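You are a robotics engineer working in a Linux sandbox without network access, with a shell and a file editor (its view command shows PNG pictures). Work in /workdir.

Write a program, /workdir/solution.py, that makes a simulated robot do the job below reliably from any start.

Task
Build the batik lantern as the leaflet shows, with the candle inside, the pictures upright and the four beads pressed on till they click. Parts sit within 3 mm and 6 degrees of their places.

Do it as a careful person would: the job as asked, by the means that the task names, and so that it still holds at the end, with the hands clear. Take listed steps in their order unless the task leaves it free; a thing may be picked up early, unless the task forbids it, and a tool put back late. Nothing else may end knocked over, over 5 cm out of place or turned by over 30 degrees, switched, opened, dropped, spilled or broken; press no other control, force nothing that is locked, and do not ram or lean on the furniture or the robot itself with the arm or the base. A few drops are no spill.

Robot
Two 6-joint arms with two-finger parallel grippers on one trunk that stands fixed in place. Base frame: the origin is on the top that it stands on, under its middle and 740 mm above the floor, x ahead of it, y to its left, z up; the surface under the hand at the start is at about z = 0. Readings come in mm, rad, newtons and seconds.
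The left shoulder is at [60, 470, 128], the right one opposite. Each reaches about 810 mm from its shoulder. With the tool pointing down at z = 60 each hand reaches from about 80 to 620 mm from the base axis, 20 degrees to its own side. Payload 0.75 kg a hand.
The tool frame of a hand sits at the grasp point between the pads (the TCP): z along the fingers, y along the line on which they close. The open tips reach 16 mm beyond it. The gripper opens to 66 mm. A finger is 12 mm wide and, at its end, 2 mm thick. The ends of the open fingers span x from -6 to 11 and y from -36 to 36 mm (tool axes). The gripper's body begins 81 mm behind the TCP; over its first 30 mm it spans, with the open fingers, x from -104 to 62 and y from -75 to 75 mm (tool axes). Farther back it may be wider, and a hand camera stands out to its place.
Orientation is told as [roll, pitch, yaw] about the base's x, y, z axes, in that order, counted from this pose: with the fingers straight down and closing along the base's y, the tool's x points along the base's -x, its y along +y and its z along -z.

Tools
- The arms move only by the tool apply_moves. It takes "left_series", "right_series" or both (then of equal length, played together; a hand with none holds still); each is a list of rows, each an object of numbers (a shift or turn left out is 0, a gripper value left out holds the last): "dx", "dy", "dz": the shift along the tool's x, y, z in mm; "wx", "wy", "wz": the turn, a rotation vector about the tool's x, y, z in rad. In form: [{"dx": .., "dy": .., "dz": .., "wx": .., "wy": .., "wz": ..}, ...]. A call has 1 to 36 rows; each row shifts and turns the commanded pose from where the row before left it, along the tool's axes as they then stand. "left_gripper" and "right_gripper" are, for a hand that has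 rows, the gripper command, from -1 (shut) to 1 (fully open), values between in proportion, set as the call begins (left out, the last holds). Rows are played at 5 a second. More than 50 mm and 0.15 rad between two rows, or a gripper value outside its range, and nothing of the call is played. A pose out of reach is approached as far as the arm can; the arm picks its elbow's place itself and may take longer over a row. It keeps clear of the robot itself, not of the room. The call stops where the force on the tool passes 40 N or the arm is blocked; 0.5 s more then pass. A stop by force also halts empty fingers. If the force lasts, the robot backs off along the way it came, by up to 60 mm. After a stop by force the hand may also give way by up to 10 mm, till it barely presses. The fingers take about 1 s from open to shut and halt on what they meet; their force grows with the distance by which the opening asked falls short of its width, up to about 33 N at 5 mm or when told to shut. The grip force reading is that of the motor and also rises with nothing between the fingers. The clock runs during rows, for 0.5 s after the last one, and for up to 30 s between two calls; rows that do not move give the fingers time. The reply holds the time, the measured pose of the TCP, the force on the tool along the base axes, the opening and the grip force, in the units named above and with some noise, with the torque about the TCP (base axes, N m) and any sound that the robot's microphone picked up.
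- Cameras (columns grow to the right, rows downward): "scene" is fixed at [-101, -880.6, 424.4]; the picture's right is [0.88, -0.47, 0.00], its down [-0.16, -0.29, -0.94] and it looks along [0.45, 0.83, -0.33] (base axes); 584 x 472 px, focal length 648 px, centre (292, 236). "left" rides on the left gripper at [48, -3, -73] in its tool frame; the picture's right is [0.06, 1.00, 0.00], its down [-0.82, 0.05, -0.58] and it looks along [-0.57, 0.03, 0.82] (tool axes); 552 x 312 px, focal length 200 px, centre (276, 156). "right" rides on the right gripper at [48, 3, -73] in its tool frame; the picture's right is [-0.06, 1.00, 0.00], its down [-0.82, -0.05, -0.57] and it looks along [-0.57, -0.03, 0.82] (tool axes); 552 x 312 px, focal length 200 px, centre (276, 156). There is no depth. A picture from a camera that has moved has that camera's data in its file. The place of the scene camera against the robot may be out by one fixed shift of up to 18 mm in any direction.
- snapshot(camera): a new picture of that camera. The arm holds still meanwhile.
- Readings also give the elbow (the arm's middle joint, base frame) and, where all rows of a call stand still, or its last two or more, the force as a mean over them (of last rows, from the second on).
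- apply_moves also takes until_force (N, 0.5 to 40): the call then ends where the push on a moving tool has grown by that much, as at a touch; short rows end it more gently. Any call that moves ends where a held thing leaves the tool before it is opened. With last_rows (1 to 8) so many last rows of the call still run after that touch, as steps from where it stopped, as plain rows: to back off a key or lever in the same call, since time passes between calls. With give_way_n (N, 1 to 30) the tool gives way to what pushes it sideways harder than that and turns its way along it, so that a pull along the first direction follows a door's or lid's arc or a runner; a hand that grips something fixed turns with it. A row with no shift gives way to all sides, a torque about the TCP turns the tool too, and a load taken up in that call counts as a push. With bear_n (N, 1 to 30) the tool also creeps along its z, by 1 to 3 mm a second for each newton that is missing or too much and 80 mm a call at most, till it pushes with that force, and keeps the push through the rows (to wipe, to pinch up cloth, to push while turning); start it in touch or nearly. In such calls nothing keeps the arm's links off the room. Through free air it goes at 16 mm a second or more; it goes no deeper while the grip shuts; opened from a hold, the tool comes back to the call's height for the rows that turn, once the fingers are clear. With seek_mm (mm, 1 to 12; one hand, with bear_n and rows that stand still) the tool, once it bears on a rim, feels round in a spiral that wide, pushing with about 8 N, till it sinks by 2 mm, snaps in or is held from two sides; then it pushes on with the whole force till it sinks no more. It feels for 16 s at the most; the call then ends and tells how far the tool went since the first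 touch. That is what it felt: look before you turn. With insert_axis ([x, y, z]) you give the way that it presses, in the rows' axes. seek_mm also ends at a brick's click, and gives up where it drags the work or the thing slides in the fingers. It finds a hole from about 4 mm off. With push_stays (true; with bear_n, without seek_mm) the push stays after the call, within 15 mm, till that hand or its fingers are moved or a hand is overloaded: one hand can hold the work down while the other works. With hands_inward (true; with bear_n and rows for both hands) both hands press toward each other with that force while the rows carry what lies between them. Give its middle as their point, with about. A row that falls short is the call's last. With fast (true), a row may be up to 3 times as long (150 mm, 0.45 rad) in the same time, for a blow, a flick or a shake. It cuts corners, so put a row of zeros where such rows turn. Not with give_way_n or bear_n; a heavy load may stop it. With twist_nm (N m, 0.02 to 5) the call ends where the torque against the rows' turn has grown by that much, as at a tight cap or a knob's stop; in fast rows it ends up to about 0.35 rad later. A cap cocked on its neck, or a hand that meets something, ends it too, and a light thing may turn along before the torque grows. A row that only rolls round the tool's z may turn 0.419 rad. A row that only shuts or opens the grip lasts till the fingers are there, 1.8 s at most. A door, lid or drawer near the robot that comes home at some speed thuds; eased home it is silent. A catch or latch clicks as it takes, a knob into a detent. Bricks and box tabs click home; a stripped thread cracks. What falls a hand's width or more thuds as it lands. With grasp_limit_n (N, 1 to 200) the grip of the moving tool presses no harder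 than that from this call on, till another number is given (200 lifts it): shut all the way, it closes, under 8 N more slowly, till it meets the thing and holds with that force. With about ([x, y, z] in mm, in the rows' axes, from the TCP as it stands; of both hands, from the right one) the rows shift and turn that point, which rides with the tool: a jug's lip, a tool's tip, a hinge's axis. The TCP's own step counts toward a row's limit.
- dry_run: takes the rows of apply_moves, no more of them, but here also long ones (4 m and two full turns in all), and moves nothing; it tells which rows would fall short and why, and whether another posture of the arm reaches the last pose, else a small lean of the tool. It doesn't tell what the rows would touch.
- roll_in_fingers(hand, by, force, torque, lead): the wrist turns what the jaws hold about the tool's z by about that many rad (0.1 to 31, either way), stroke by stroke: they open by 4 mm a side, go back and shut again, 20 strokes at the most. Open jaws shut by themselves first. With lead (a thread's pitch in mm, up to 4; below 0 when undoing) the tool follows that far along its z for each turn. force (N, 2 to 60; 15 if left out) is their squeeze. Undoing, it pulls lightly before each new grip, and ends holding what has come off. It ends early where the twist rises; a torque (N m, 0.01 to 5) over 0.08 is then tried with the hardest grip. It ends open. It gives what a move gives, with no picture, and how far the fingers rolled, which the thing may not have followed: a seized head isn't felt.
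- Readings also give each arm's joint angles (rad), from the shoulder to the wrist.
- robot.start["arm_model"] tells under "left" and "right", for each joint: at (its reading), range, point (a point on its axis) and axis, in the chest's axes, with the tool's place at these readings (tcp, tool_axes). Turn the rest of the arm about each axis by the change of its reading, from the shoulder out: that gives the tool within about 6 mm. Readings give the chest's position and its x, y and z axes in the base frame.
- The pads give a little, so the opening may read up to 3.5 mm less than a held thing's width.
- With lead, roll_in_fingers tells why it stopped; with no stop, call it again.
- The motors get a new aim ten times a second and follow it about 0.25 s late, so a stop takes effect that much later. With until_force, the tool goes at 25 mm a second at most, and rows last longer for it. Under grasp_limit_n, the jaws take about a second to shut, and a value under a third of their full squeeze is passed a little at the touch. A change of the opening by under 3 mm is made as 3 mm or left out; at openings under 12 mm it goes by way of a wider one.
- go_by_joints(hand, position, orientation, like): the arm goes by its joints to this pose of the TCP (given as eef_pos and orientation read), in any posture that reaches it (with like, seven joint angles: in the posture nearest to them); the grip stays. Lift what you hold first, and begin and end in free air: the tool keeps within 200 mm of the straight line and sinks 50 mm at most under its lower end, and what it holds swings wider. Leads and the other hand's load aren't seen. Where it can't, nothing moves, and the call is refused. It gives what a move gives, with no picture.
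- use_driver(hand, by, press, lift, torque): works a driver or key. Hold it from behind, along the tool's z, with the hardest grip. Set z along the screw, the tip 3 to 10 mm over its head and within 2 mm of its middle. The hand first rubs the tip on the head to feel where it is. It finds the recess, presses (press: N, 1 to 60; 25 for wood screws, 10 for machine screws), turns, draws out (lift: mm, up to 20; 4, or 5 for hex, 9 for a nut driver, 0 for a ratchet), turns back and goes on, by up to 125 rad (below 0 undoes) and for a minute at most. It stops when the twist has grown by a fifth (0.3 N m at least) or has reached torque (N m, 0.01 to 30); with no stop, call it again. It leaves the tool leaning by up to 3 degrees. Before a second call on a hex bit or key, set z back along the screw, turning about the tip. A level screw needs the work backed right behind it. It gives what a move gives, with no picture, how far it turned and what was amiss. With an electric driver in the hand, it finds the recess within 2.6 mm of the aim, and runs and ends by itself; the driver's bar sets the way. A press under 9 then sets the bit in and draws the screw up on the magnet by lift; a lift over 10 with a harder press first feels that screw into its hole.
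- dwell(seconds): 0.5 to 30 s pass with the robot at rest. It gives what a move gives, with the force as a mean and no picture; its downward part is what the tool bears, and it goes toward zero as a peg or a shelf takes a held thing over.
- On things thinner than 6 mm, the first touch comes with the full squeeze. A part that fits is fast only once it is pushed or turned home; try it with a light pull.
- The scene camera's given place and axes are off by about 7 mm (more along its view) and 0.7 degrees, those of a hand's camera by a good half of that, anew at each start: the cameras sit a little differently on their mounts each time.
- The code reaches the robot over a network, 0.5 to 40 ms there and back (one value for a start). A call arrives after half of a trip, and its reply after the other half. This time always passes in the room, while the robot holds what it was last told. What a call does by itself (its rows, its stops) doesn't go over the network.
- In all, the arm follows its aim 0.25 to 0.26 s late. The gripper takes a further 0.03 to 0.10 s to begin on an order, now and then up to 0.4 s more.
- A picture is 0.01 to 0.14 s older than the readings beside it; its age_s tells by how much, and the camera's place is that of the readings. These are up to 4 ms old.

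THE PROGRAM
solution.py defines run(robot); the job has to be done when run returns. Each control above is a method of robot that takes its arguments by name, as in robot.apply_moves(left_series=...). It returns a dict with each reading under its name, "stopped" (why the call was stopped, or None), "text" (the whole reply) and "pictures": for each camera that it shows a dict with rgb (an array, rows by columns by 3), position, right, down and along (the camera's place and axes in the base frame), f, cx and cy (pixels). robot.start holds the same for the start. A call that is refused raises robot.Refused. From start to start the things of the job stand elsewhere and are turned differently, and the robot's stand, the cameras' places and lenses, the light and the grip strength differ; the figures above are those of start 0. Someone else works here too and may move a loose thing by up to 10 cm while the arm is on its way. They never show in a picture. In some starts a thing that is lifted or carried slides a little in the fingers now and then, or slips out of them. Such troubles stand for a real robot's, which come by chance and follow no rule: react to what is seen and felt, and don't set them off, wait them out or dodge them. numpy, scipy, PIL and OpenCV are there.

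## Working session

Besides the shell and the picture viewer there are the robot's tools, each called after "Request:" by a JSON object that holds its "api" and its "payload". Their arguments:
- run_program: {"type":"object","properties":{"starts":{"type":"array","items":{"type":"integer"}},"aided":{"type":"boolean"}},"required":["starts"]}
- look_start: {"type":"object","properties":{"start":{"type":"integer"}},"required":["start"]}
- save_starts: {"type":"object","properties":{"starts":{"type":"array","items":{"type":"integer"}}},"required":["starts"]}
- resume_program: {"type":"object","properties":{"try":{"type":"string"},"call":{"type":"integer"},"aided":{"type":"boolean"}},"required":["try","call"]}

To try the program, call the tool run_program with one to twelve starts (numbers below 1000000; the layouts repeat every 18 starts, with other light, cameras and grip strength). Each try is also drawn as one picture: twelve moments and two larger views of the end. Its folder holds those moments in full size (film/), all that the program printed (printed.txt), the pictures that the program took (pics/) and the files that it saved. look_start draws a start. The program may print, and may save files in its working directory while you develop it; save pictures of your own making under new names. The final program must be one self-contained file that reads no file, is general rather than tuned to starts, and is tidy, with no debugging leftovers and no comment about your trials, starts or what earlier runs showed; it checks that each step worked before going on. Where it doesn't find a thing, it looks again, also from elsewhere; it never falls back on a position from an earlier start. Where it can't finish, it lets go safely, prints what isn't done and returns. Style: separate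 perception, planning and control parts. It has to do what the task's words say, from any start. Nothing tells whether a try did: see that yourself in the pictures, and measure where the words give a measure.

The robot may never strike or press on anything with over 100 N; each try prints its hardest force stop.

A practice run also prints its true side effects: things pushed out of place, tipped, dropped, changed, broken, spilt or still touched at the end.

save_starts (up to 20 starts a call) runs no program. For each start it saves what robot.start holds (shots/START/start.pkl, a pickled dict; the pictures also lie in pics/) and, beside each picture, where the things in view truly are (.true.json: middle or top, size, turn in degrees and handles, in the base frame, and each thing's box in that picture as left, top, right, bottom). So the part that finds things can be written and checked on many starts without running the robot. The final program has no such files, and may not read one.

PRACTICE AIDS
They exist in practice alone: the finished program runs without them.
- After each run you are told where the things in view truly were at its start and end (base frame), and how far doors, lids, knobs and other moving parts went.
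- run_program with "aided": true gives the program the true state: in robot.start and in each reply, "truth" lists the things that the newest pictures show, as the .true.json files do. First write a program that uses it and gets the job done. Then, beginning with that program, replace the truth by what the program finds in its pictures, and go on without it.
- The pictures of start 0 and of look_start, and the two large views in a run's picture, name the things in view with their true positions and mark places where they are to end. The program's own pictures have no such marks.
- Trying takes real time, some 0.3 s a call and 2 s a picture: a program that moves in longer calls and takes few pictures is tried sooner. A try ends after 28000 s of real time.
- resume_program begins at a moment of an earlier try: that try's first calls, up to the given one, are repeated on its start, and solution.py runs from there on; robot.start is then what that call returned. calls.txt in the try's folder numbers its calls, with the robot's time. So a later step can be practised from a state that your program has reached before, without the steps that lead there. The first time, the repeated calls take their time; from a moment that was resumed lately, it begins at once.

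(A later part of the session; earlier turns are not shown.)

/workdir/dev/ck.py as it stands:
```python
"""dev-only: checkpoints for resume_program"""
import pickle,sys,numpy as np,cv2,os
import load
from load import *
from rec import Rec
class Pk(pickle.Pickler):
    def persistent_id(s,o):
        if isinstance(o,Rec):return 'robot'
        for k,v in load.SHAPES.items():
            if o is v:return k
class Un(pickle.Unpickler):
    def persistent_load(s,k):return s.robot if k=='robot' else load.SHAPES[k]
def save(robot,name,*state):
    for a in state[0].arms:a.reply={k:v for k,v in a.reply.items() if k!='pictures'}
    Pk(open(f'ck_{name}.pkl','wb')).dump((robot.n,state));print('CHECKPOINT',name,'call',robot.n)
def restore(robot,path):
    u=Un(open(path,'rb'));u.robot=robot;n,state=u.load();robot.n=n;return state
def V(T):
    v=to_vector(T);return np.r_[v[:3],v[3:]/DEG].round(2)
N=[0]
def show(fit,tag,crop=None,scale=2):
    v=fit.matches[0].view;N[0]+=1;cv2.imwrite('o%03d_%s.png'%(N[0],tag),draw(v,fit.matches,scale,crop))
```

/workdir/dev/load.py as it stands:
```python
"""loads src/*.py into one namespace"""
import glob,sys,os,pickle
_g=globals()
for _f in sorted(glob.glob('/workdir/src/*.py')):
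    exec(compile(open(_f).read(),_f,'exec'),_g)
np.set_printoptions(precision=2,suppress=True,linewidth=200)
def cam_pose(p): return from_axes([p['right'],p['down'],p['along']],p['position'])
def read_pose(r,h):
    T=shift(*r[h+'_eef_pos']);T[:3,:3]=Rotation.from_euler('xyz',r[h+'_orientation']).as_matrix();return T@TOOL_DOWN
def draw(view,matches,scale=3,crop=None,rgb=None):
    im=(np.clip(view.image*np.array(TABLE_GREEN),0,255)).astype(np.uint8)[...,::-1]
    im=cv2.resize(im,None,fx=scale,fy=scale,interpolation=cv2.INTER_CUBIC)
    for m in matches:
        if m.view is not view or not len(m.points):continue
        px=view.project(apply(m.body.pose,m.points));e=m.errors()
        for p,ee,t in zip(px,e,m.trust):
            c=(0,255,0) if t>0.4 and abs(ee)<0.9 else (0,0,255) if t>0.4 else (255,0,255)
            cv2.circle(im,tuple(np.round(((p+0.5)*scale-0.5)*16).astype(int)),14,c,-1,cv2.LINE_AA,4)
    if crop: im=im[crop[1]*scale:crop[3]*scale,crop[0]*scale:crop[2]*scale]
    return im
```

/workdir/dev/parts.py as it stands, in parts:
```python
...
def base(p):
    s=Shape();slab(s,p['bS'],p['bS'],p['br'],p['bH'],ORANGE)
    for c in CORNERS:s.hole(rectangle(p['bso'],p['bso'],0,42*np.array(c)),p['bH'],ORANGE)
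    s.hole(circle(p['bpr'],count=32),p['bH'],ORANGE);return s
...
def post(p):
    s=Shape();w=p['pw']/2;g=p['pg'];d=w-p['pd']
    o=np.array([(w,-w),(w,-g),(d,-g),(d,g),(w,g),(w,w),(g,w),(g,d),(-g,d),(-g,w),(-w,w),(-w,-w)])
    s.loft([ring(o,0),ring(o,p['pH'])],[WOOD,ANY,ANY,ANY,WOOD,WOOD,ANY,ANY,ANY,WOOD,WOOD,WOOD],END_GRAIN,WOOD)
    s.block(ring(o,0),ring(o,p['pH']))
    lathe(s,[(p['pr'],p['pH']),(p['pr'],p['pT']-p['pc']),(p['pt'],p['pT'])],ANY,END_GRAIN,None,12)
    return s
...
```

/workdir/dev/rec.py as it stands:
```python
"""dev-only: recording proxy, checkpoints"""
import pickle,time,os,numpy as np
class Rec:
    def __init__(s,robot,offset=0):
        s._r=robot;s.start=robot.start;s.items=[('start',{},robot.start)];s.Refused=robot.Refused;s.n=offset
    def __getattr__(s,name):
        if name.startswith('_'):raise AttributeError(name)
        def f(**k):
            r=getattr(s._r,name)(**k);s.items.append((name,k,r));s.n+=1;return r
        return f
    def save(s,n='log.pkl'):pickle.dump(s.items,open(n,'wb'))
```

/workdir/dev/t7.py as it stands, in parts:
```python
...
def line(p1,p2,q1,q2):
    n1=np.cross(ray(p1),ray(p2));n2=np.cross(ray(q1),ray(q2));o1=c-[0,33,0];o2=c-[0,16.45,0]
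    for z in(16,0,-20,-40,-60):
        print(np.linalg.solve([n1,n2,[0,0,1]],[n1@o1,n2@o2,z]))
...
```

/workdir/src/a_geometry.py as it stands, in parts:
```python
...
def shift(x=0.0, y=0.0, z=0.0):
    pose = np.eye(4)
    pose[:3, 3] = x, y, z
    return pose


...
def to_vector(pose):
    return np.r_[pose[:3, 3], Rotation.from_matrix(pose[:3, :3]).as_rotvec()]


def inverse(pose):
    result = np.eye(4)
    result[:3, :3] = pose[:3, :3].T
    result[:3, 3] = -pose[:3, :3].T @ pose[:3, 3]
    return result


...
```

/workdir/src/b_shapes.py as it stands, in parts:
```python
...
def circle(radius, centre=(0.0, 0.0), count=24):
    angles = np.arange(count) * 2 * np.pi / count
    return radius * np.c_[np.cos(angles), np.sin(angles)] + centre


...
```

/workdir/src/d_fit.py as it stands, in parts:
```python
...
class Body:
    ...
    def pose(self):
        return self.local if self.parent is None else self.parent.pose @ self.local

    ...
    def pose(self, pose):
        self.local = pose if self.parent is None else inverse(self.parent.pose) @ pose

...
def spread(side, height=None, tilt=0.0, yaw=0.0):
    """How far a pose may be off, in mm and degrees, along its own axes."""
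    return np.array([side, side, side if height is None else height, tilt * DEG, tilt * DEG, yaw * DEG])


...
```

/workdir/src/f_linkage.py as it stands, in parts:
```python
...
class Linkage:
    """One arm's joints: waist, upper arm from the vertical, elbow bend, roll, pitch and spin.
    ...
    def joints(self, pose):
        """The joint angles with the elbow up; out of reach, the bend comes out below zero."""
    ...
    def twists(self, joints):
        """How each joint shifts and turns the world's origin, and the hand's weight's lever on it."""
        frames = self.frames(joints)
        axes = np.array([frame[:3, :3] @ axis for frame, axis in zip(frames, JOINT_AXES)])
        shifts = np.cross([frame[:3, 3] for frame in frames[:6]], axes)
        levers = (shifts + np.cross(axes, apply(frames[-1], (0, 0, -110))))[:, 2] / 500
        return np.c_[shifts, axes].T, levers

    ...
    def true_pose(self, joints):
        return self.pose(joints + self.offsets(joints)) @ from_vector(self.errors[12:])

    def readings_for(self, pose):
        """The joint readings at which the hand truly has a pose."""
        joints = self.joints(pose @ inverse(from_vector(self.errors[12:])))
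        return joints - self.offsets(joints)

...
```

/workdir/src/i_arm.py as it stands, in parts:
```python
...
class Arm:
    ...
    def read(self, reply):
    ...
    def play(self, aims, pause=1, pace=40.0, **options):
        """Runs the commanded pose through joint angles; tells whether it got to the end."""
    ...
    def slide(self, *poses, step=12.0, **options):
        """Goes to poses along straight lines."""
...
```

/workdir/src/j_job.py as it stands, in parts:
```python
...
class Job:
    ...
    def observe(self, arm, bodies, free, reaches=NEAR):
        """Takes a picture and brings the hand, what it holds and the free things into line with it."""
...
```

Request:
{"api": "resume_program", "payload": {"try": "011_start1", "call": 76, "aided": true}}

```text
start 1: the program ran to its end; ended at 257 s after 71 calls; force stops 0; side effects: batik lantern post is still touched; picture: runs/013_start1/film.png
truly, at the start (base frame, mm): lantern base middle [208.0, -10.0, 9.0], turned -175.0 degrees; battery candle middle [411.0, 285.0, 25.0], turned -9.0 degrees; grooved post middle [317.0, 269.0, 72.0], turned -88.0 degrees; grooved post middle [319.0, 214.0, 72.0], turned 2.0 degrees; grooved post middle [322.0, 159.0, 72.0], turned -88.0 degrees; grooved post middle [324.0, 104.0, 72.0], turned -178.0 degrees; flower pane middle [302.0, -249.0, 58.0], turned -105.0 degrees; flower pane middle [328.0, -360.0, 58.0], turned -105.0 degrees; fish pane middle [276.0, -346.0, 58.0], turned -105.0 degrees; fish pane middle [354.0, -263.0, 58.0], turned -105.0 degrees; lantern roof middle [106.0, -217.0, 22.0], turned 79.0 degrees; corner bead middle [260.0, 94.0, 9.0], turned -150.0 degrees; corner bead middle [202.0, 286.0, 9.0],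 turned 179.0 degrees; corner bead middle [459.0, -36.0, 9.0], turned -70.0 degrees; corner bead middle [387.0, -97.0, 9.0], turned 166.0 degrees; post rack middle [321.0, 186.0, 8.0], turned -88.0 degrees
truly, at the end (base frame, mm): lantern base middle [208.0, -10.0, 9.0], turned -175.0 degrees; battery candle middle [411.0, 285.0, 25.0], turned -9.0 degrees; grooved post middle [248.0, 35.0, 146.0], turned -175.0 degrees; grooved post middle [319.0, 214.0, 72.0], turned 2.0 degrees; grooved post middle [322.0, 159.0, 72.0], turned -88.0 degrees; grooved post middle [324.0, 104.0, 72.0], turned -178.0 degrees; flower pane middle [302.0, -249.0, 58.0], turned -105.0 degrees; flower pane middle [328.0, -360.0, 58.0], turned -105.0 degrees; fish pane middle [276.0, -346.0, 58.0], turned -105.0 degrees; fish pane middle [354.0, -263.0, 58.0], turned -105.0 degrees; lantern roof middle [106.0, -217.0, 22.0], turned 79.0 degrees; corner bead middle [260.0, 94.0, 9.0], turned -150.0 degrees; corner bead middle [202.0, 286.0, 9.0], turned 179.0 degrees; corner bead middle [459.0, -36.0, 9.0], turned -70.0 degrees; corner bead middle [387.0, -97.0, 9.0], turned 166.0 degrees; post rack middle [321.0, 186.0, 8.0], turned -88.0 degrees
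```

```bash
cd /workdir && cat > dev/p1.py <<'E'
import pickle,numpy as np,cv2,sys
o=pickle.load(open(sys.argv[1],'rb'))
C=np.array([x[0] for x in o])*1000;Q=np.array([x[1] for x in o])*1000
im=np.full((800,1500,3),255,np.uint8)
for j in range(6):
    c=C[:,j]-C[0,j];q=Q[:,j]-C[0,j];x0=(j%3)*500;y0=(j//3)*400
    lo=min(c.min(),q.min());hi=max(c.max(),q.max())
    P=lambda i,v:(int(x0+20+i*460/len(c)),int(y0+380-(v-lo)/(hi-lo)*350))
    for i in range(len(c)):
        cv2.circle(im,P(i,c[i]),2,(200,0,0),-1);cv2.circle(im,P(i,q[i]),2,(0,0,220),-1)
        if i:cv2.line(im,P(i-1,q[i-1]),P(i,q[i]),(0,0,220),1);cv2.line(im,P(i-1,c[i-1]),P(i,c[i]),(200,150,150),1)
    cv2.putText(im,'j%d %.1f..%.1f'%(j,lo,hi),(x0+20,y0+20),0,.6,(0,0,0))
cv2.imwrite('v/p1.png',im)
E
python dev/p1.py runs/013_start1/hyst.pkl
```

```text
(no output)
```

View /workdir/v/p1.png

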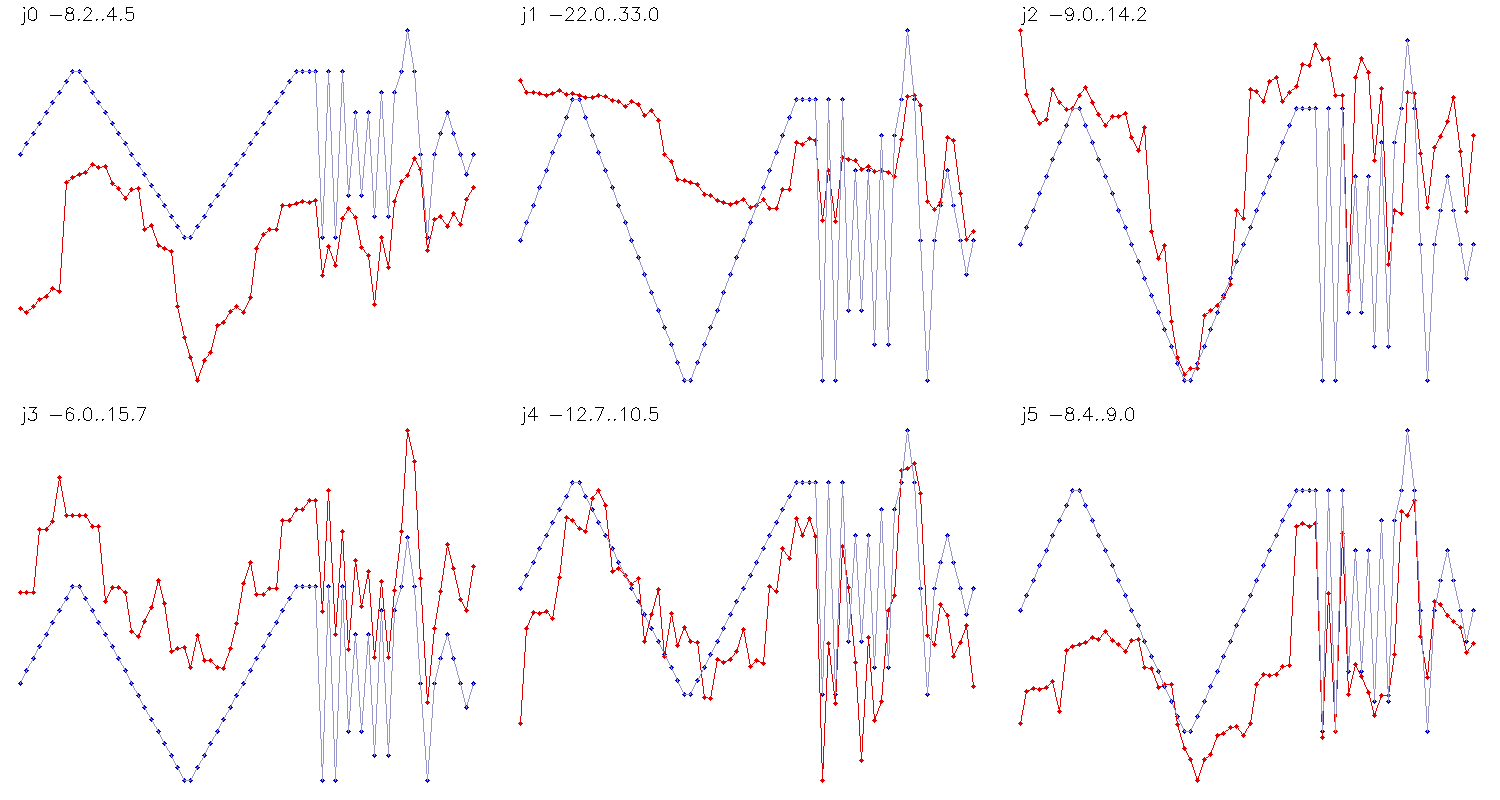

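```bash
cd /workdir && cat > dev/p2.py <<'E'
import sys;sys.path.insert(0,'/workdir/dev')
from load import *
o=pickle.load(open('runs/013_start1/hyst.pkl','rb'));L=pickle.load(open('runs/013_start1/log.pkl','rb'))
S=pickle.load(open('runs/011_start1/log.pkl','rb'))[0][2];K=Linkage(S,'left')
R={r['clock']:r for n,k,r in L if 'clock' in r}
c0=o[0][0];T0=K.pose(c0)
for i,(c,q,t) in enumerate(o[:48]):
    r=R[t];raw=np.array(r['left_joint angles'])[[0,1,3,4,5,6]]
    if i==0:raw0=raw-(q-c0)
    tw,_=K.twists(q);p=read_pose(r,'left')[:3,3];F=np.array(r['left_contact_force']);M=np.array(r['left_ft_torque'])*1000+np.cross(p,F)
    tau=tw.T@np.r_[F,M]/1000
    print(i,((c-c0)*1000).round(1),((raw-raw0)*1000).round(0),tau.round(2),(read_pose(r,'left')[:3,3]-K.pose(c)[:3,3]).round(1))
E
python dev/p2.py
```

```text
0 [0. 0. 0. 0. 0. 0.] [-6. 25. 14.  6. -9. -6.] [-0.17  1.43  0.71  0.02 -0.29  0.03] [ -1.6  -0.2 -16.2]
1 [0.4 2.8 1.1 0.8 0.9 0.7] [-6. 24.  5.  6. -2. -6.] [-0.01  1.41  1.28  0.    0.19 -0.02] [ -2.   -0.3 -12.3]
2 [0.8 5.5 2.3 1.5 1.7 1.5] [-6. 24.  5.  6.  0. -6.] [-0.05  0.46 -0.45 -0.07 -0.56 -0.02] [ -2.1  -0.7 -10.4]
3 [1.1 8.2 3.4 2.3 2.6 2.2] [-6. 24.  5.  2. -2. -6.] [ 0.08 -0.13 -1.   -0.06 -0.73 -0.02] [-1.3 -0.9 -8.4]
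4 [ 1.5 11.   4.5  3.   3.5  3. ] [-6. 24.  5.  2. -2. -6.] [-0.3   0.49  0.05 -0.08 -0.35 -0.  ] [-1.5 -1.2 -6.7]
5 [ 1.9 13.8  5.6  3.7  4.4  3.7] [-6. 24.  7.  2. -2. -6.] [-0.3  -0.64 -1.99 -0.1  -1.14  0.04] [-1.6 -1.2 -5.8]
6 [ 2.3 16.5  6.8  4.5  5.2  4.5] [-6. 24.  7. -1.  0. -6.] [-0.36  0.46  0.44 -0.21  0.1  -0.02] [-1.4 -1.2 -4.2]
7 [ 2.6 19.2  7.9  5.2  6.1  5.2] [-9. 24.  7. -0.  3. -9.] [-0.24  0.04  0.25 -0.04  0.11  0.  ] [-0.6 -0.4 -2.1]
8 [ 3. 22.  9.  6.  7.  6.] [-9. 24.  7. -0.  3. -9.] [-0.34 -0.47 -0.89 -0.13 -0.41  0.02] [-0.6 -0.8 -0.5]
9 [ 3. 22.  9.  6.  7.  6.] [-9. 24.  9. -0.  3. -9.] [ 0.09 -0.34 -0.59  0.04 -0.25 -0.02] [-0.6 -0.7 -0.6]
10 [ 2.6 19.2  7.9  5.2  6.1  5.2] [-9. 24.  9. -0.  3. -9.] [-0.05  1.09  1.83  0.05  0.78 -0.  ] [-0.5 -0.2 -2.3]
11 [ 2.3 16.5  6.8  4.5  5.2  4.5] [-9. 24.  7. -0.  5. -9.] [-0.01 -0.24 -0.82 -0.   -0.42  0.  ] [-0.4  0.4 -3.6]
12 [ 1.9 13.8  5.6  3.7  4.4  3.7] [-9. 24.  7. -0.  5. -9.] [-0.24  1.1   1.44 -0.04  0.59  0.  ] [-0.3  0.8 -5.1]
13 [ 1.5 11.   4.5  3.   3.5  3. ] [-9. 24.  5.  6.  5. -9.] [-0.05  0.23 -0.06  0.04 -0.04  0.01] [-0.8  0.5 -6.5]
14 [1.1 8.2 3.4 2.3 2.6 2.2] [-9. 24.  5.  6.  1. -9.] [ 0.48  0.21 -0.64  0.21 -0.5   0.  ] [-0.4  0.2 -8. ]
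15 [0.8 5.5 2.3 1.5 1.7 1.5] [-9. 22.  5.  6.  1. -9.] [ 0.25  0.33 -0.6   0.07 -0.61 -0.02] [-0.4  0.6 -9.6]
16 [0.4 2.8 1.1 0.8 0.9 0.7] [-9. 22.  5.  6.  1. -8.] [ 0.53  0.81  0.45  0.22 -0.06 -0.01] [ -0.4   0.9 -10.9]
17 [0. 0. 0. 0. 0. 0.] [-9. 22.  5.  7.  0. -8.] [ 0.12 -0.1  -1.08  0.05 -0.68 -0.01] [ -0.3   0.7 -12.5]
18 [-0.4 -2.8 -1.1 -0.8 -0.9 -0.7] [-9. 22.  5.  7.  0. -8.] [0.09 1.67 1.33 0.14 0.13 0.03] [ -0.1   1.  -13.7]
19 [-0.8 -5.5 -2.3 -1.5 -1.7 -1.5] [-7. 20.  3.  7. -2. -8.] [ 0.2   0.86 -0.01  0.06 -0.44 -0.  ] [ -0.2   0.8 -14.9]
20 [-1.1 -8.2 -3.4 -2.3 -2.6 -2.2] [-7. 20.  0.  7. -2. -8.] [ 0.26  1.81  1.45  0.1   0.13 -0.  ] [  0.6   0.2 -14.9]
21 [ -1.5 -11.   -4.5  -3.   -3.5  -3. ] [-7. 18. -2.  6. -2. -8.] [ 0.49  0.25 -0.9   0.16 -0.82 -0.01] [  0.8   0.6 -15.4]
22 [ -1.9 -13.8  -5.6  -3.7  -4.4  -3.7] [-7. 13. -2.  6. -5. -6.] [ 0.22  0.48 -0.76  0.1  -0.83  0.01] [  0.9   0.4 -14.7]
23 [ -2.3 -16.5  -6.8  -4.5  -5.2  -4.5] [-7. 13. -7.  7. -2. -6.] [-0.04  1.7   1.42  0.08  0.17  0.02] [  0.7   0.  -14.3]
24 [ -2.6 -19.2  -7.9  -5.2  -6.1  -5.2] [-4. 10. -9.  7. -4. -4.] [ 0.34 -0.41 -1.99  0.06 -1.32  0.03] [  0.4  -0.7 -13.9]
25 [ -3. -22.  -9.  -6.  -7.  -6.] [-4. 10. -9.  7. -4. -2.] [ 0.35  1.34  0.47  0.13 -0.41  0.01] [  0.1  -0.5 -15.2]
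26 [ -3. -22.  -9.  -6.  -7.  -6.] [-4.  8. -9.  9. -4. -2.] [ 0.1   0.72 -0.58  0.05 -0.88 -0.02] [ -0.4  -0.8 -15.2]
27 [ -2.6 -19.2  -7.9  -5.2  -6.1  -5.2] [-4.  8. -9. 11. -4. -2.] [-0.14  0.28 -1.36 -0.05 -1.15  0.  ] [ -0.6  -1.2 -13.3]
28 [ -2.3 -16.5  -6.8  -4.5  -5.2  -4.5] [-4.  8. -7. 11. -5. -2.] [-0.22 -0.12 -1.78 -0.14 -1.38 -0.  ] [ -0.8  -1.5 -11.9]
29 [ -1.9 -13.8  -5.6  -3.7  -4.4  -3.7] [-4.  6. -7. 11. -7. -2.] [ 0.11 -0.44 -2.15 -0.01 -1.43  0.  ] [ -0.9  -1.7 -10.2]
30 [ -1.5 -11.   -4.5  -3.   -3.5  -3. ] [-4.  6. -5.  9. -5. -4.] [-0.12  0.74  0.44 -0.03 -0.16  0.  ] [-1.  -1.4 -8.4]
31 [-1.1 -8.2 -3.4 -2.3 -2.6 -2.2] [-4.  6. -5.  9. -5. -4.] [-0.15 -0.72 -2.08 -0.1  -1.32 -0.01] [-1.2 -1.7 -6.7]
32 [-0.8 -5.5 -2.3 -1.5 -1.7 -1.5] [-4.  6. -5.  7. -5. -4.] [-0.15 -0.29 -0.91 -0.16 -0.72 -0.03] [-1.  -1.7 -5.1]
33 [-0.4 -2.8 -1.1 -0.8 -0.9 -0.7] [-6.  6.  0.  7. -5. -4.] [ 0.21 -0.35 -1.71 -0.01 -1.17 -0.03] [-1.3 -0.9 -5.2]
34 [0. 0. 0. 0. 0. 0.] [-6.  6.  2.  6. -5. -4.] [-0.35 -0.57 -1.44 -0.21 -0.96  0.  ] [-1.2 -1.  -3.6]
35 [0.4 2.8 1.1 0.8 0.9 0.7] [-6.  6.  7.  4. -5. -4.] [ 0.12 -0.19 -0.51  0.01 -0.36 -0.01] [-1.5  0.1 -3.9]
36 [0.8 5.5 2.3 1.5 1.7 1.5] [-7.  6.  9.  6. -5. -6.] [-0.26 -0.08 -0.33 -0.08 -0.35 -0.02] [-1.3 -0.1 -2.4]
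37 [1.1 8.2 3.4 2.3 2.6 2.2] [-7.  6.  9.  6. -5. -6.] [-0.02 -0.2  -0.67 -0.02 -0.46 -0.02] [-1.1 -0.6 -0.9]
38 [ 1.5 11.   4.5  3.   3.5  3. ] [-7.  6.  9.  6.  0. -6.] [ 0.05  1.08  2.25  0.04  1.17 -0.04] [-1.7  0.3  0.9]
39 [ 1.9 13.8  5.6  3.7  4.4  3.7] [-7.  6.  9.  6.  0. -6.] [-0.14 -0.15 -0.09 -0.13  0.   -0.01] [-1.9 -0.1  2.5]
40 [ 2.3 16.5  6.8  4.5  5.2  4.5] [-9.  8.  9. -0.  1. -8.] [0.28 0.44 1.31 0.13 0.75 0.02] [-0.9  0.   3.2]
41 [ 2.6 19.2  7.9  5.2  6.1  5.2] [-9.  8.  9. -0.  1. -8.] [ 0.11 -0.74 -0.31 -0.02  0.18 -0.  ] [-1.1 -0.4  4.6]
42 [ 3. 22.  9.  6.  7.  6.] [ -9.  15.   9.  -0.   5. -15.] [ 0.35 -0.11  0.29  0.09  0.29  0.01] [-1.2 -0.4  2.7]
43 [ 3. 22.  9.  6.  7.  6.] [ -9.  17.  10.  -0.   5. -15.] [ 0.01 -0.37 -0.31 -0.03 -0.03  0.02] [-1.2 -0.3  2.4]
44 [ 3. 22.  9.  6.  7.  6.] [ -9.  17.  10.  -0.   3. -15.] [-0.14 -0.29  0.01 -0.1   0.21 -0.03] [-1.2 -0.1  2. ]
45 [ 3. 22.  9.  6.  7.  6.] [ -9.  17.  10.  -0.   3. -15.] [ 0.15 -0.28  0.06  0.03  0.22  0.03] [-1.2 -0.   1.7]
46 [ -3. -22.  -9.  -6.  -7.  -6.] [-6.  4.  7.  7. -9. -4.] [0.17 1.5  1.05 0.13 0.18 0.01] [  0.4   2.6 -18.6]
47 [ 3. 22.  9.  6.  7.  6.] [ -7.  11.  10.  -1.  -4. -11.] [ 0.03 -0.84 -1.05 -0.03 -0.5  -0.01] [-1.2 -1.6  4.2]
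```

```bash
cd /workdir && cat > solution.py <<'E'
import sys
sys.path.insert(0,'/workdir/dev')
from ck import *
def run(robot):
    robot=Rec(robot)
    try: go(robot)
    finally: robot.save()
def go(robot):
    J,place=restore(robot,'/workdir/runs/011_start1/ck_hover.pkl');B=J.bench;a=J.arms[0];base=B.one('base');post=a.held
    a.slide(shift(z=25)@a.pose)
    c0=a.linkage.joints(a.command);out=[];rng=np.random.default_rng(0)
    J.observe(a,[base],{base:spread(3,0,0,1.5)})
    for mode,(amp,n) in enumerate([(1,1),(1,3),(2,4)]):
        back=amp*np.array([10,-36,-18,14,14,14])/1000
        for k in range(12):
            aim=c0+rng.uniform(-2,2,6)/1000
            a.play([aim+back,aim+back,aim+back]+[aim+back*(1-(i+1)/n) for i in range(n)],2)
            rd=a.linkage.true_pose(a.joints)
            f=J.observe(a,[base],{})
            out.append((mode,aim,a.joints.copy(),a.linkage.readings_for(a.pose),rd,a.pose,post.pose,a.linkage.true_pose(aim)))
    pickle.dump(out,open('rep.pkl','wb'))
    for m in range(3):
        o=[x for x in out if x[0]==m]
        print(m,'q-aim',np.std([x[2]-x[1] for x in o],0)*1000,'seen-aim',np.std([x[3]-x[1] for x in o],0)*1000)
        foot=inverse(a.pose)@post.pose
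        print('  foot read',np.std([(x[4]@foot-x[7]@foot)[:3,3] for x in o],0),'seen',np.std([(x[6]-x[7]@foot)[:3,3] for x in o],0),'seen-read',np.std([(x[6]-x[4]@foot)[:3,3] for x in o],0))
E
```

```text
(no output)
```

Request:
{"api": "resume_program", "payload": {"try": "011_start1", "call": 76, "aided": true}}

```text
start 1: the program ran to its end; ended at 241 s after 74 calls; force stops 0; side effects: batik lantern post is still touched; picture: runs/014_start1/film.png
truly, at the start (base frame, mm): lantern base middle [208.0, -10.0, 9.0], turned -175.0 degrees; battery candle middle [411.0, 285.0, 25.0], turned -9.0 degrees; grooved post middle [317.0, 269.0, 72.0], turned -88.0 degrees; grooved post middle [319.0, 214.0, 72.0], turned 2.0 degrees; grooved post middle [322.0, 159.0, 72.0], turned -88.0 degrees; grooved post middle [324.0, 104.0, 72.0], turned -178.0 degrees; flower pane middle [302.0, -249.0, 58.0], turned -105.0 degrees; flower pane middle [328.0, -360.0, 58.0], turned -105.0 degrees; fish pane middle [276.0, -346.0, 58.0], turned -105.0 degrees; fish pane middle [354.0, -263.0, 58.0], turned -105.0 degrees; lantern roof middle [106.0, -217.0, 22.0], turned 79.0 degrees; corner bead middle [260.0, 94.0, 9.0], turned -150.0 degrees; corner bead middle [202.0, 286.0, 9.0], turned 179.0 degrees; corner bead middle [459.0, -36.0, 9.0], turned -70.0 degrees; corner bead middle [387.0, -97.0, 9.0], turned 166.0 degrees; post rack middle [321.0, 186.0, 8.0], turned -88.0 degrees
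truly, at the end (base frame, mm): lantern base middle [208.0, -10.0, 9.0], turned -175.0 degrees; battery candle middle [411.0, 285.0, 25.0], turned -9.0 degrees; grooved post middle [249.0, 33.0, 133.0], turned -174.0 degrees; grooved post middle [319.0, 214.0, 72.0], turned 2.0 degrees; grooved post middle [322.0, 159.0, 72.0], turned -88.0 degrees; grooved post middle [324.0, 104.0, 72.0], turned -178.0 degrees; flower pane middle [302.0, -249.0, 58.0], turned -105.0 degrees; flower pane middle [328.0, -360.0, 58.0], turned -105.0 degrees; fish pane middle [276.0, -346.0, 58.0], turned -105.0 degrees; fish pane middle [354.0, -263.0, 58.0], turned -105.0 degrees; lantern roof middle [106.0, -217.0, 22.0], turned 79.0 degrees; corner bead middle [260.0, 94.0, 9.0], turned -150.0 degrees; corner bead middle [202.0, 286.0, 9.0], turned 179.0 degrees; corner bead middle [459.0, -36.0, 9.0], turned -70.0 degrees; corner bead middle [387.0, -97.0, 9.0], turned 166.0 degrees; post rack middle [321.0, 186.0, 8.0], turned -88.0 degrees
0 q-aim [1.49 2.66 4.28 1.24 3.26 2.07] seen-aim [1.68 2.75 4.13 1.64 3.27 2.28]
  foot read [0.44 0.72 0.9 ] seen [0.53 0.8  0.89] seen-read [0.27 0.39 0.15]
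1 q-aim [1.68 1.95 4.88 1.44 3.41 3.02] seen-aim [1.19 1.63 4.7  1.17 3.17 2.6 ]
  foot read [0.56 0.66 1.08] seen [0.51 0.82 1.24] seen-read [0.16 0.33 1.33]
2 q-aim [1.46 3.77 5.71 1.89 4.3  1.95] seen-aim [1.32 3.45 5.33 2.08 3.81 2.37]
  foot read [0.77 0.7  0.74] seen [0.7  0.66 0.7 ] seen-read [0.22 0.16 0.13]
```

```bash
cd /workdir && cat > dev/p2.py <<'E'
import sys;sys.path.insert(0,'/workdir/dev')
from load import *
o=pickle.load(open('runs/014_start1/rep.pkl','rb'))
for x in o:print(x[0],((x[2]-x[1])*1000).round(1),((x[3]-x[2])*1000).round(1),(x[4][:3,3]-x[7][:3,3]).round(1),(to_vector(inverse(x[7])@x[4])[3:]*1000).round(1))
E
python dev/p2.py
```

```text
0 [-3.4 -6.3 -7.1 11.3  5.9 -4. ] [-0.5  0.  -0.3  0.7  0.1 -1. ] [ 0.7 -0.   5.1] [-12.8  -3.8   0.8]
0 [-1.8 -7.3 -7.5 10.   4.9  0.8] [ 0.2 -0.6  0.3 -0.4 -0.2  0.2] [ 1.3 -0.1  5.7] [-12.4  -6.4   3.8]
0 [-0.6 -6.6 -0.3  8.9  3.2  1.6] [-2.1  0.4 -1.3  2.9  0.6 -2.7] [1.1 1.2 3.2] [-9.5 -0.8  3.3]
0 [ -1.2 -12.5   1.3   7.5  -0.4  -1.4] [-0.1 -0.5  1.2 -0.  -0.8  0.2] [0.7 0.8 5.6] [-10.6  -8.9   0.8]
0 [ -2.1 -13.4   8.8   9.8  -5.1  -1.6] [-1.5 -0.2 -0.8  2.7  0.1 -1.5] [0.4 1.6 3.7] [-12.1  -6.4   1.8]
0 [ -0.3 -12.5  -0.3   8.3  -1.5   2. ] [-0.7 -0.3 -0.6  1.7  0.5 -0.3] [1.4 0.5 6.1] [-12.2 -11.1   3.3]
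0 [  2.3 -14.    2.3   6.7   0.2   4.1] [-0.3 -0.4  0.3  0.1  0.3 -0.2] [1.9 1.8 6. ] [-9.9 -8.9  2.7]
0 [ -0.7 -10.9   0.7   9.    1.2   1.8] [-0.2 -0.8  0.8  1.  -0.1 -1.6] [1.1 1.2 5. ] [-11.2  -5.9   3.6]
0 [ -2.4 -11.4   4.1   9.3  -5.3   0.7] [-0.3  0.8 -1.1  0.1  0.6 -1.6] [0.6 0.4 4.2] [-12.5  -9.3   4.5]
0 [-3.6 -8.4 -3.2  8.7 -0.   0.2] [-1.2 -0.2  0.8  1.5 -1.3 -2.6] [ 0.2 -0.5  5. ] [-11.6  -8.5   4.9]
0 [-1.  -7.6 -1.2  7.8 -0.1  0.9] [-0.8 -0.6  0.9  1.4 -1.2 -1.8] [1.  0.3 4. ] [-10.   -6.2   2.9]
0 [ -1.7 -11.   -1.2  10.5   0.6  -1.9] [-0.5  0.4 -0.7  0.8  0.1 -0.9] [1.1 0.6 5.6] [-13.4  -7.9   1.2]
1 [-3.6 -9.7  0.5 10.1 -0.  -3.1] [ 0.2 -0.1  0.4 -0.1 -0.9 -0.5] [0.1 0.4 4.5] [-12.2  -5.9   1.8]
1 [ 2.2 -8.8  2.8  6.6 -0.8  6. ] [-1.7 -1.   0.2  2.  -0.  -2.6] [1.9 1.5 3.3] [-8.3 -4.4  4.8]
1 [  1.1 -10.3   0.6   7.1  -0.3   2.7] [-0.9 -1.6  1.3  2.  -1.3 -1.4] [1.6 1.  4.7] [-9.7 -7.3  2.6]
1 [ -2.1 -11.6  -1.7   9.6   2.1   0.1] [-0.6 -1.3  1.3  0.8 -0.7 -0.8] [0.7 0.6 6.1] [-12.4  -7.7   3.4]
1 [ -2.8 -13.    6.3   9.   -1.7  -0.4] [ 0.2 -0.2 -0.8  0.6  0.8  0.2] [-0.1  1.5  4.3] [-11.   -5.4   3.6]
1 [ -1.8 -12.7   0.8   6.4   1.3   1.7] [-0.3 -0.  -0.9  0.8  0.6 -0.5] [0.1 0.8 5.8] [-9.3 -8.2  4.4]
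1 [ -3.7 -13.1   0.7  10.6  -0.8   0.2] [ 0.7  0.9 -1.8 -1.   1.   1. ] [0.2 0.4 6. ] [-13.9  -9.4   5.3]
1 [ -1.3 -11.5   6.9   9.5  -2.   -2.4] [-0.8 -1.1  0.8  0.9 -1.  -1.1] [0.6 1.8 3.4] [-10.9  -3.4   0.1]
1 [ -0.8 -10.5   0.3   8.5  -1.3  -1.5] [-0.1 -0.4 -0.3  0.7  0.5 -0. ] [1.2 0.6 4.9] [-11.5  -8.4   0.4]
1 [ -1.  -11.1  -3.5   8.7   3.2   1.1] [-1.   0.3 -1.   1.8  0.7 -1.9] [1.1 0.6 6.3] [-11.6  -8.2   3.2]
1 [-1.4 -8.6 -7.2  6.6  7.2  2.2] [-0.6 -0.8  0.6  0.2 -0.5 -1.9] [0.6 0.2 6.3] [-8.8 -6.2  4.4]
1 [ -2.7  -6.2 -11.2   9.7   9.2  -6.2] [-0.5 -1.5  1.3  0.5 -1.7 -0.3] [ 0.8 -0.3  6.4] [-11.6  -5.1  -2.4]
2 [-3.2 -9.5 -6.3  8.8  3.1 -1.4] [ 0.6  0.3 -0.8 -0.6  0.6  1.6] [ 0.5 -0.5  6.5] [-12.1  -9.5   2.9]
2 [ -3.4 -17.8   2.2   8.6   2.6   1.4] [-0.9 -0.1  0.3  1.8 -0.4 -1.8] [-0.5  1.4  7.8] [-11.9  -9.8   5.9]
2 [ -3.3 -11.6  -4.7   8.7   3.4  -0.3] [-1.1  0.9 -2.1  1.   1.7 -1.6] [ 0.2 -0.1  6.9] [-12.1  -9.8   4.1]
2 [ -2.6 -13.2   3.3   7.2  -3.3  -0.8] [ 0.4 -0.1 -0.6  1.5  0.5 -0.9] [0.  0.4 5.3] [-10.8 -10.5   2.8]
2 [  0.  -12.   -2.4   5.4   7.4  -1.4] [-1.3 -0.3  0.7  1.5 -1.5 -2.3] [0.5 1.5 6.4] [-7.3 -5.2 -0.8]
2 [  0.7 -11.   -3.5   5.2   2.8   4.1] [-0.4 -0.6 -0.2  0.8  0.3 -0.9] [1.2 0.5 6.3] [-8.6 -9.5  4. ]
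2 [ -0.7  -8.9 -10.6  11.7   8.2   0. ] [-2.  -1.8  2.4  2.6 -2.1 -2.1] [2.  0.3 7.4] [-14.5  -7.2   2.1]
2 [ -2.2 -15.8  -0.2  10.1   3.1  -1.3] [ 0.4 -0.2 -0.  -0.6 -0.6 -1.2] [0.5 1.2 7.6] [-13.4  -9.4   2.2]
2 [ 0.2 -9.3 -6.5  8.4  6.8 -1.2] [-0.9 -0.4 -0.2  1.6 -0.1 -1. ] [1.6 0.8 6.4] [-10.7  -6.1  -0.3]
2 [ -0.   -3.1 -18.9   8.1  15.5   1.6] [-1.5 -1.7  1.4  2.3 -1.3 -1. ] [ 1.9 -0.4  7.1] [-9.6 -3.7  2.5]
2 [-2.5 -6.3 -8.1  9.9  3.7  1.6] [ 0.1 -0.4 -0.3 -0.   0.9 -1. ] [ 1.1 -0.6  5.5] [-12.5  -7.3   5.4]
2 [-2.1 -9.9 -6.2 11.1  5.1 -3.8] [-1.2 -1.4  2.1  1.  -2.4 -2.7] [1.2 0.3 6.6] [-13.7  -7.3  -0.3]
```

```bash
cd /workdir && cat > solution.py <<'E'
import sys
sys.path.insert(0,'/workdir/dev')
from ck import *
def run(robot):
    robot=Rec(robot)
    try: go(robot)
    finally: robot.save()
def go(robot):
    J,place=restore(robot,'/workdir/runs/011_start1/ck_hover.pkl');B=J.bench;a=J.arms[0];base=B.one('base');post=a.held
    a.slide(shift(z=25)@a.pose)
    c0=a.linkage.joints(a.command);T0=a.command
    def rep(tag):
        r=a.reply;print(tag,(a.reading[:3,3]-a.command[:3,3]).round(1),(to_vector(inverse(a.command)@a.reading)[3:]*1000).round(0),(np.array(r['left_joint angles'])[[0,1,3,4,5,6]]*1000).round().astype(int))
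    back=np.array([10,-36,-18,14,14,14])/1000
    for k in range(6):
        a.play([c0+back,c0+back,c0+back,c0],2);rep('same')
    Jn=lambda T:a.linkage.joints(T)
    for k in range(6):
        a.play([Jn(shift(z=15)@T0)]*3+[c0],2);rep('vert')
    for k in range(14):
        a.play([Jn(shift(x=.3*k,z=15)@T0)]*3+[Jn(shift(x=.3*k)@T0)],2);rep('x%.1f'%(.3*k))
    for k in range(4):
        a.play([],3);rep('still')
E
```

```text
(no output)
```

Request:
{"api": "resume_program", "payload": {"try": "011_start1", "call": 76, "aided": true}}

```text
start 1: the program ran to its end; ended at 211 s after 31 calls; force stops 0; side effects: batik lantern post is still touched; picture: runs/015_start1/film.png
truly, at the start (base frame, mm): lantern base middle [208.0, -10.0, 9.0], turned -175.0 degrees; battery candle middle [411.0, 285.0, 25.0], turned -9.0 degrees; grooved post middle [317.0, 269.0, 72.0], turned -88.0 degrees; grooved post middle [319.0, 214.0, 72.0], turned 2.0 degrees; grooved post middle [322.0, 159.0, 72.0], turned -88.0 degrees; grooved post middle [324.0, 104.0, 72.0], turned -178.0 degrees; flower pane middle [302.0, -249.0, 58.0], turned -105.0 degrees; flower pane middle [328.0, -360.0, 58.0], turned -105.0 degrees; fish pane middle [276.0, -346.0, 58.0], turned -105.0 degrees; fish pane middle [354.0, -263.0, 58.0], turned -105.0 degrees; lantern roof middle [106.0, -217.0, 22.0], turned 79.0 degrees; corner bead middle [260.0, 94.0, 9.0], turned -150.0 degrees; corner bead middle [202.0, 286.0, 9.0], turned 179.0 degrees; corner bead middle [459.0, -36.0, 9.0], turned -70.0 degrees; corner bead middle [387.0, -97.0, 9.0], turned 166.0 degrees; post rack middle [321.0, 186.0, 8.0], turned -88.0 degrees
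truly, at the end (base frame, mm): lantern base middle [208.0, -10.0, 9.0], turned -175.0 degrees; battery candle middle [411.0, 285.0, 25.0], turned -9.0 degrees; grooved post middle [250.0, 34.0, 131.0], turned -175.0 degrees; grooved post middle [319.0, 214.0, 72.0], turned 2.0 degrees; grooved post middle [322.0, 159.0, 72.0], turned -88.0 degrees; grooved post middle [324.0, 104.0, 72.0], turned -178.0 degrees; flower pane middle [302.0, -249.0, 58.0], turned -105.0 degrees; flower pane middle [328.0, -360.0, 58.0], turned -105.0 degrees; fish pane middle [276.0, -346.0, 58.0], turned -105.0 degrees; fish pane middle [354.0, -263.0, 58.0], turned -105.0 degrees; lantern roof middle [106.0, -217.0, 22.0], turned 79.0 degrees; corner bead middle [260.0, 94.0, 9.0], turned -150.0 degrees; corner bead middle [202.0, 286.0, 9.0], turned 179.0 degrees; corner bead middle [459.0, -36.0, 9.0], turned -70.0 degrees; corner bead middle [387.0, -97.0, 9.0], turned 166.0 degrees; post rack middle [321.0, 186.0, 8.0], turned -88.0 degrees
same [1.2 0.  4.7] [-13.  -4.   2.] [1154  387 1278   38 1440 -271]
same [1.4 0.2 5.6] [-11.  -4.   2.] [1152  387 1274   40 1443 -272]
same [1.7 1.4 3.5] [-8. -1.  2.] [1148  386 1281   42 1440 -276]
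same [0.5 1.1 3.1] [-9. -4.  4.] [1152  382 1288   40 1433 -272]
same [0.9 1.8 1.8] [-8. -4.  2.] [1150  382 1293   44 1429 -274]
same [1.  1.7 4.4] [-13.  -4.   2.] [1152  380 1288   38 1435 -272]
vert [1.  0.8 5.9] [-13.  -6.   2.] [1152  382 1281   38 1438 -271]
vert [0.4 1.6 3.2] [-11.  -2.   0.] [1152  382 1290   38 1433 -271]
vert [0.7 0.6 5. ] [-13.  -6.   2.] [1154  382 1285   38 1435 -271]
vert [ 0.3 -0.3  5.6] [-13.  -8.   1.] [1154  382 1281   38 1436 -267]
vert [ 0.2 -0.1  5.5] [-13.  -6.   0.] [1154  382 1281   38 1436 -267]
vert [0.1 0.4 4.3] [-11.  -4.   2.] [1154  384 1285   38 1436 -269]
x0.0 [0.  0.9 2.4] [-11.  -2.   2.] [1154  384 1290   38 1433 -269]
x0.3 [-0.2  0.8  2.6] [-11.  -2.   2.] [1154  384 1288   38 1433 -269]
x0.6 [-0.2  0.5  3.6] [-11.  -4.   2.] [1154  384 1285   38 1435 -269]
x0.9 [-0.9  1.6  1.5] [-9.  1.  2.] [1154  384 1292   38 1433 -269]
x1.2 [-0.9  1.   2. ] [-11.  -3.   2.] [1154  384 1290   40 1431 -269]
x1.5 [-1.1  0.7  2.6] [-11.  -3.   2.] [1154  384 1288   40 1433 -271]
x1.8 [-0.8  0.3  3.7] [-11.  -4.   2.] [1152  386 1283   40 1435 -271]
x2.1 [-0.5  0.3  3.8] [-11.  -6.   2.] [1152  386 1283   40 1435 -272]
x2.4 [ 0.  -0.1  4.6] [-13.  -8.   2.] [1150  386 1279   40 1435 -272]
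x2.7 [ 0.5 -0.4  5.5] [-13.  -9.   3.] [1148  387 1274   40 1438 -274]
x3.0 [ 0.1 -0.6  4.6] [-11.  -8.   2.] [1148  389 1274   40 1438 -274]
x3.3 [ 0.4 -1.1  5.4] [-13.  -8.   2.] [1148  391 1267   40 1440 -274]
x3.6 [-0.6 -0.4  3. ] [-11.  -4.   2.] [1148  393 1274   40 1438 -274]
x3.9 [-1.  -0.2  2.8] [-11.  -2.   2.] [1148  393 1274   40 1440 -274]
still [-1.1 -0.1  2.5] [-9. -2.  2.] [1148  393 1276   40 1438 -274]
still [-1.   0.   2.5] [-9. -0.  2.] [1148  393 1276   40 1438 -274]
still [-1.1  0.   2.3] [-9. -0.  2.] [1148  393 1278   40 1438 -274]
still [-1.1  0.1  2. ] [-9. -0.  2.] [1148  393 1278   40 1438 -274]
```

```bash
cd /workdir && cat > solution.py <<'E'
import sys
sys.path.insert(0,'/workdir/dev')
from ck import *
def run(robot):
    robot=Rec(robot)
    try: go(robot)
    finally: robot.save()
def go(robot):
    J,place=restore(robot,'/workdir/runs/011_start1/ck_hover.pkl');B=J.bench;a=J.arms[0];base=B.one('base');post=a.held
    rel=lambda:V(inverse(base.pose@place)@post.pose)
    def to(x,y,z):return base.pose@place@shift(x,y,z)@inverse(post.pose)@a.pose
    rng=np.random.default_rng(1)
    look=lambda:J.observe(a,[base],{base:spread(3,0,0,1.5)})
    for t in range(22):
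        off=rng.uniform(-1.6,1.6,2)
        a.slide(to(*off,26),free=True);a.slide(to(*off,19));a.slide(to(*off,15))
        look();r0=rel();b0=base.pose
        a.slide(shift(z=-7)@a.pose,free=False,pause=2);r1=rel();F=a.reply['left_mean force']
        f=look();r2=rel()
        print(r0[[0,1,2,5]],'read',r1[:3],'seen',r2[:3],F[2],'base',V(inverse(b0)@base.pose)[[0,1,5]])
        if r2[2]>10.5 and t>=14:
            r=robot.apply_moves(left_series=[{}]*2,bear_n=4,seek_mm=4);a.read(r);a.command=a.reading;look();print('  SEEK',r['stopped'],rel(),V(inverse(b0)@base.pose)[[0,1,5]],V(a.seat.local))
            print([l for l in r['text'].split('\n') if not l.startswith(('left','right','chest'))])
        a.slide(shift(z=16-rel()[2])@a.pose,free=False,step=3)
E
```

```text
(no output)
```

Request:
{"api": "resume_program", "payload": {"try": "011_start1", "call": 76, "aided": true}}

```text
start 1: the program ran to its end; ended at 346 s after 166 calls; force stops 0; side effects: batik lantern post is still touched; picture: runs/016_start1/film.png
truly, at the start (base frame, mm): lantern base middle [208.0, -10.0, 9.0], turned -175.0 degrees; battery candle middle [411.0, 285.0, 25.0], turned -9.0 degrees; grooved post middle [317.0, 269.0, 72.0], turned -88.0 degrees; grooved post middle [319.0, 214.0, 72.0], turned 2.0 degrees; grooved post middle [322.0, 159.0, 72.0], turned -88.0 degrees; grooved post middle [324.0, 104.0, 72.0], turned -178.0 degrees; flower pane middle [302.0, -249.0, 58.0], turned -105.0 degrees; flower pane middle [328.0, -360.0, 58.0], turned -105.0 degrees; fish pane middle [276.0, -346.0, 58.0], turned -105.0 degrees; fish pane middle [354.0, -263.0, 58.0], turned -105.0 degrees; lantern roof middle [106.0, -217.0, 22.0], turned 79.0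 degrees; corner bead middle [260.0, 94.0, 9.0], turned -150.0 degrees; corner bead middle [202.0, 286.0, 9.0], turned 179.0 degrees; corner bead middle [459.0, -36.0, 9.0], turned -70.0 degrees; corner bead middle [387.0, -97.0, 9.0], turned 166.0 degrees; post rack middle [321.0, 186.0, 8.0], turned -88.0 degrees
truly, at the end (base frame, mm): lantern base middle [210.0, -8.0, 9.0], turned -178.0 degrees; battery candle middle [411.0, 285.0, 25.0], turned -9.0 degrees; grooved post middle [251.0, 36.0, 87.0], turned -178.0 degrees; grooved post middle [319.0, 214.0, 72.0], turned 2.0 degrees; grooved post middle [322.0, 159.0, 72.0], turned -88.0 degrees; grooved post middle [324.0, 104.0, 72.0], turned -178.0 degrees; flower pane middle [302.0, -249.0, 58.0], turned -105.0 degrees; flower pane middle [328.0, -360.0, 58.0], turned -105.0 degrees; fish pane middle [276.0, -346.0, 58.0], turned -105.0 degrees; fish pane middle [354.0, -263.0, 58.0], turned -105.0 degrees; lantern roof middle [106.0, -217.0, 22.0], turned 79.0 degrees; corner bead middle [202.0, 286.0, 9.0], turned 179.0 degrees; corner bead middle [459.0, -36.0, 9.0], turned -70.0 degrees; corner bead middle [387.0, -97.0, 9.0], turned 166.0 degrees; post rack middle [321.0, 186.0, 8.0], turned -88.0 degrees; pane rack middle [315.0, -304.0, 12.0], turned -105.0 degrees
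6  5.17 -0.08]
['clock: 275.7', 'the left tool went since the first touch: [2.5, -0.7, -12.1]', 'stopped in row 2 (left hand): it sank and bears again, or is held from two sides; the commanded pose is now the measured one']
[-1.08  2.2  16.04 -0.22] read [-1.75  2.98 12.04] seen [-1.08  1.67 12.1 ] 12.69 base [0.14 0.07 0.03]
  SEEK stopped in row 2 (left hand): it sank and bears again, or is held from two sides; the commanded pose is now the measured one [-0.19 -0.23  0.39 -1.91  0.01  0.49] [ 0.93 -1.35 -0.87] [ 3.69  0.98 10.57  0.52  7.35  0.09]
['clock: 286.5', 'the left tool went since the first touch: [0.9, -2.4, -12.0]', 'stopped in row 2 (left hand): it sank and bears again, or is held from two sides; the commanded pose is now the measured one']
[-2.08 -0.2  16.02  0.33] read [-2.27  1.52 11.73] seen [-2.1  -0.64 12.16] 13.96 base [ 0.33 -0.2   0.05]
  SEEK stopped in row 2 (left hand): it sank and bears again, or is held from two sides; the commanded pose is now the measured one [ 0.52 -4.92  4.78 -1.8   2.25 -0.38] [-2.94  1.22  0.59] [ 3.69  0.95  9.66 -1.43  8.47 -0.54]
['clock: 307.6', 'the left tool went since the first touch: [-9.5, 4.7, -12.4]', 'stopped in row 2 (left hand): it sank and bears again, or is held from two sides; the commanded pose is now the measured one']
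[-2.34  0.61 11.96 -0.18] read [-2.59  3.5  12.04] seen [-2.43  0.81 12.17] 16.52 base [-0.57  0.39 -0.01]
  SEEK stopped in row 2 (left hand): it sank and bears again, or is held from two sides; the commanded pose is now the measured one [-0.03 -0.38  2.55 -3.84 -1.53 -0.02] [ 0.84  2.51 -1.11] [ 3.49  0.98  8.8   0.08 13.46 -0.2 ]
['clock: 323.8', 'the left tool went since the first touch: [2.0, -0.3, -10.4]', 'stopped in row 2 (left hand): it sank and bears again, or is held from two sides; the commanded pose is now the measured one']
[ 0.58  3.23 16.   -0.29] read [ 0.35  4.5  11.78] seen [ 0.26  2.96 12.1 ] 11.79 base [-0.16  0.42 -0.04]
  SEEK stopped in row 2 (left hand): it sank and bears again, or is held from two sides; the commanded pose is now the measured one [-0.08 -0.05  0.13 -0.67 -0.05  1.1 ] [ 1.72 -2.67 -0.96] [ 3.49  0.99  8.67  0.1  13.97 -0.24]
['clock: 337.4', 'the left tool went since the first touch: [3.5, -1.8, -12.0]', 'stopped in row 2 (left hand): it sank and bears again, or is held from two sides; the commanded pose is now the measured one']
[ 0.73 -0.19 15.97 -0.45] read [0.16 0.49 9.78] seen [-0.   -0.09 10.1 ] 2.33 base [-0.05 -0.05  0.  ]
```

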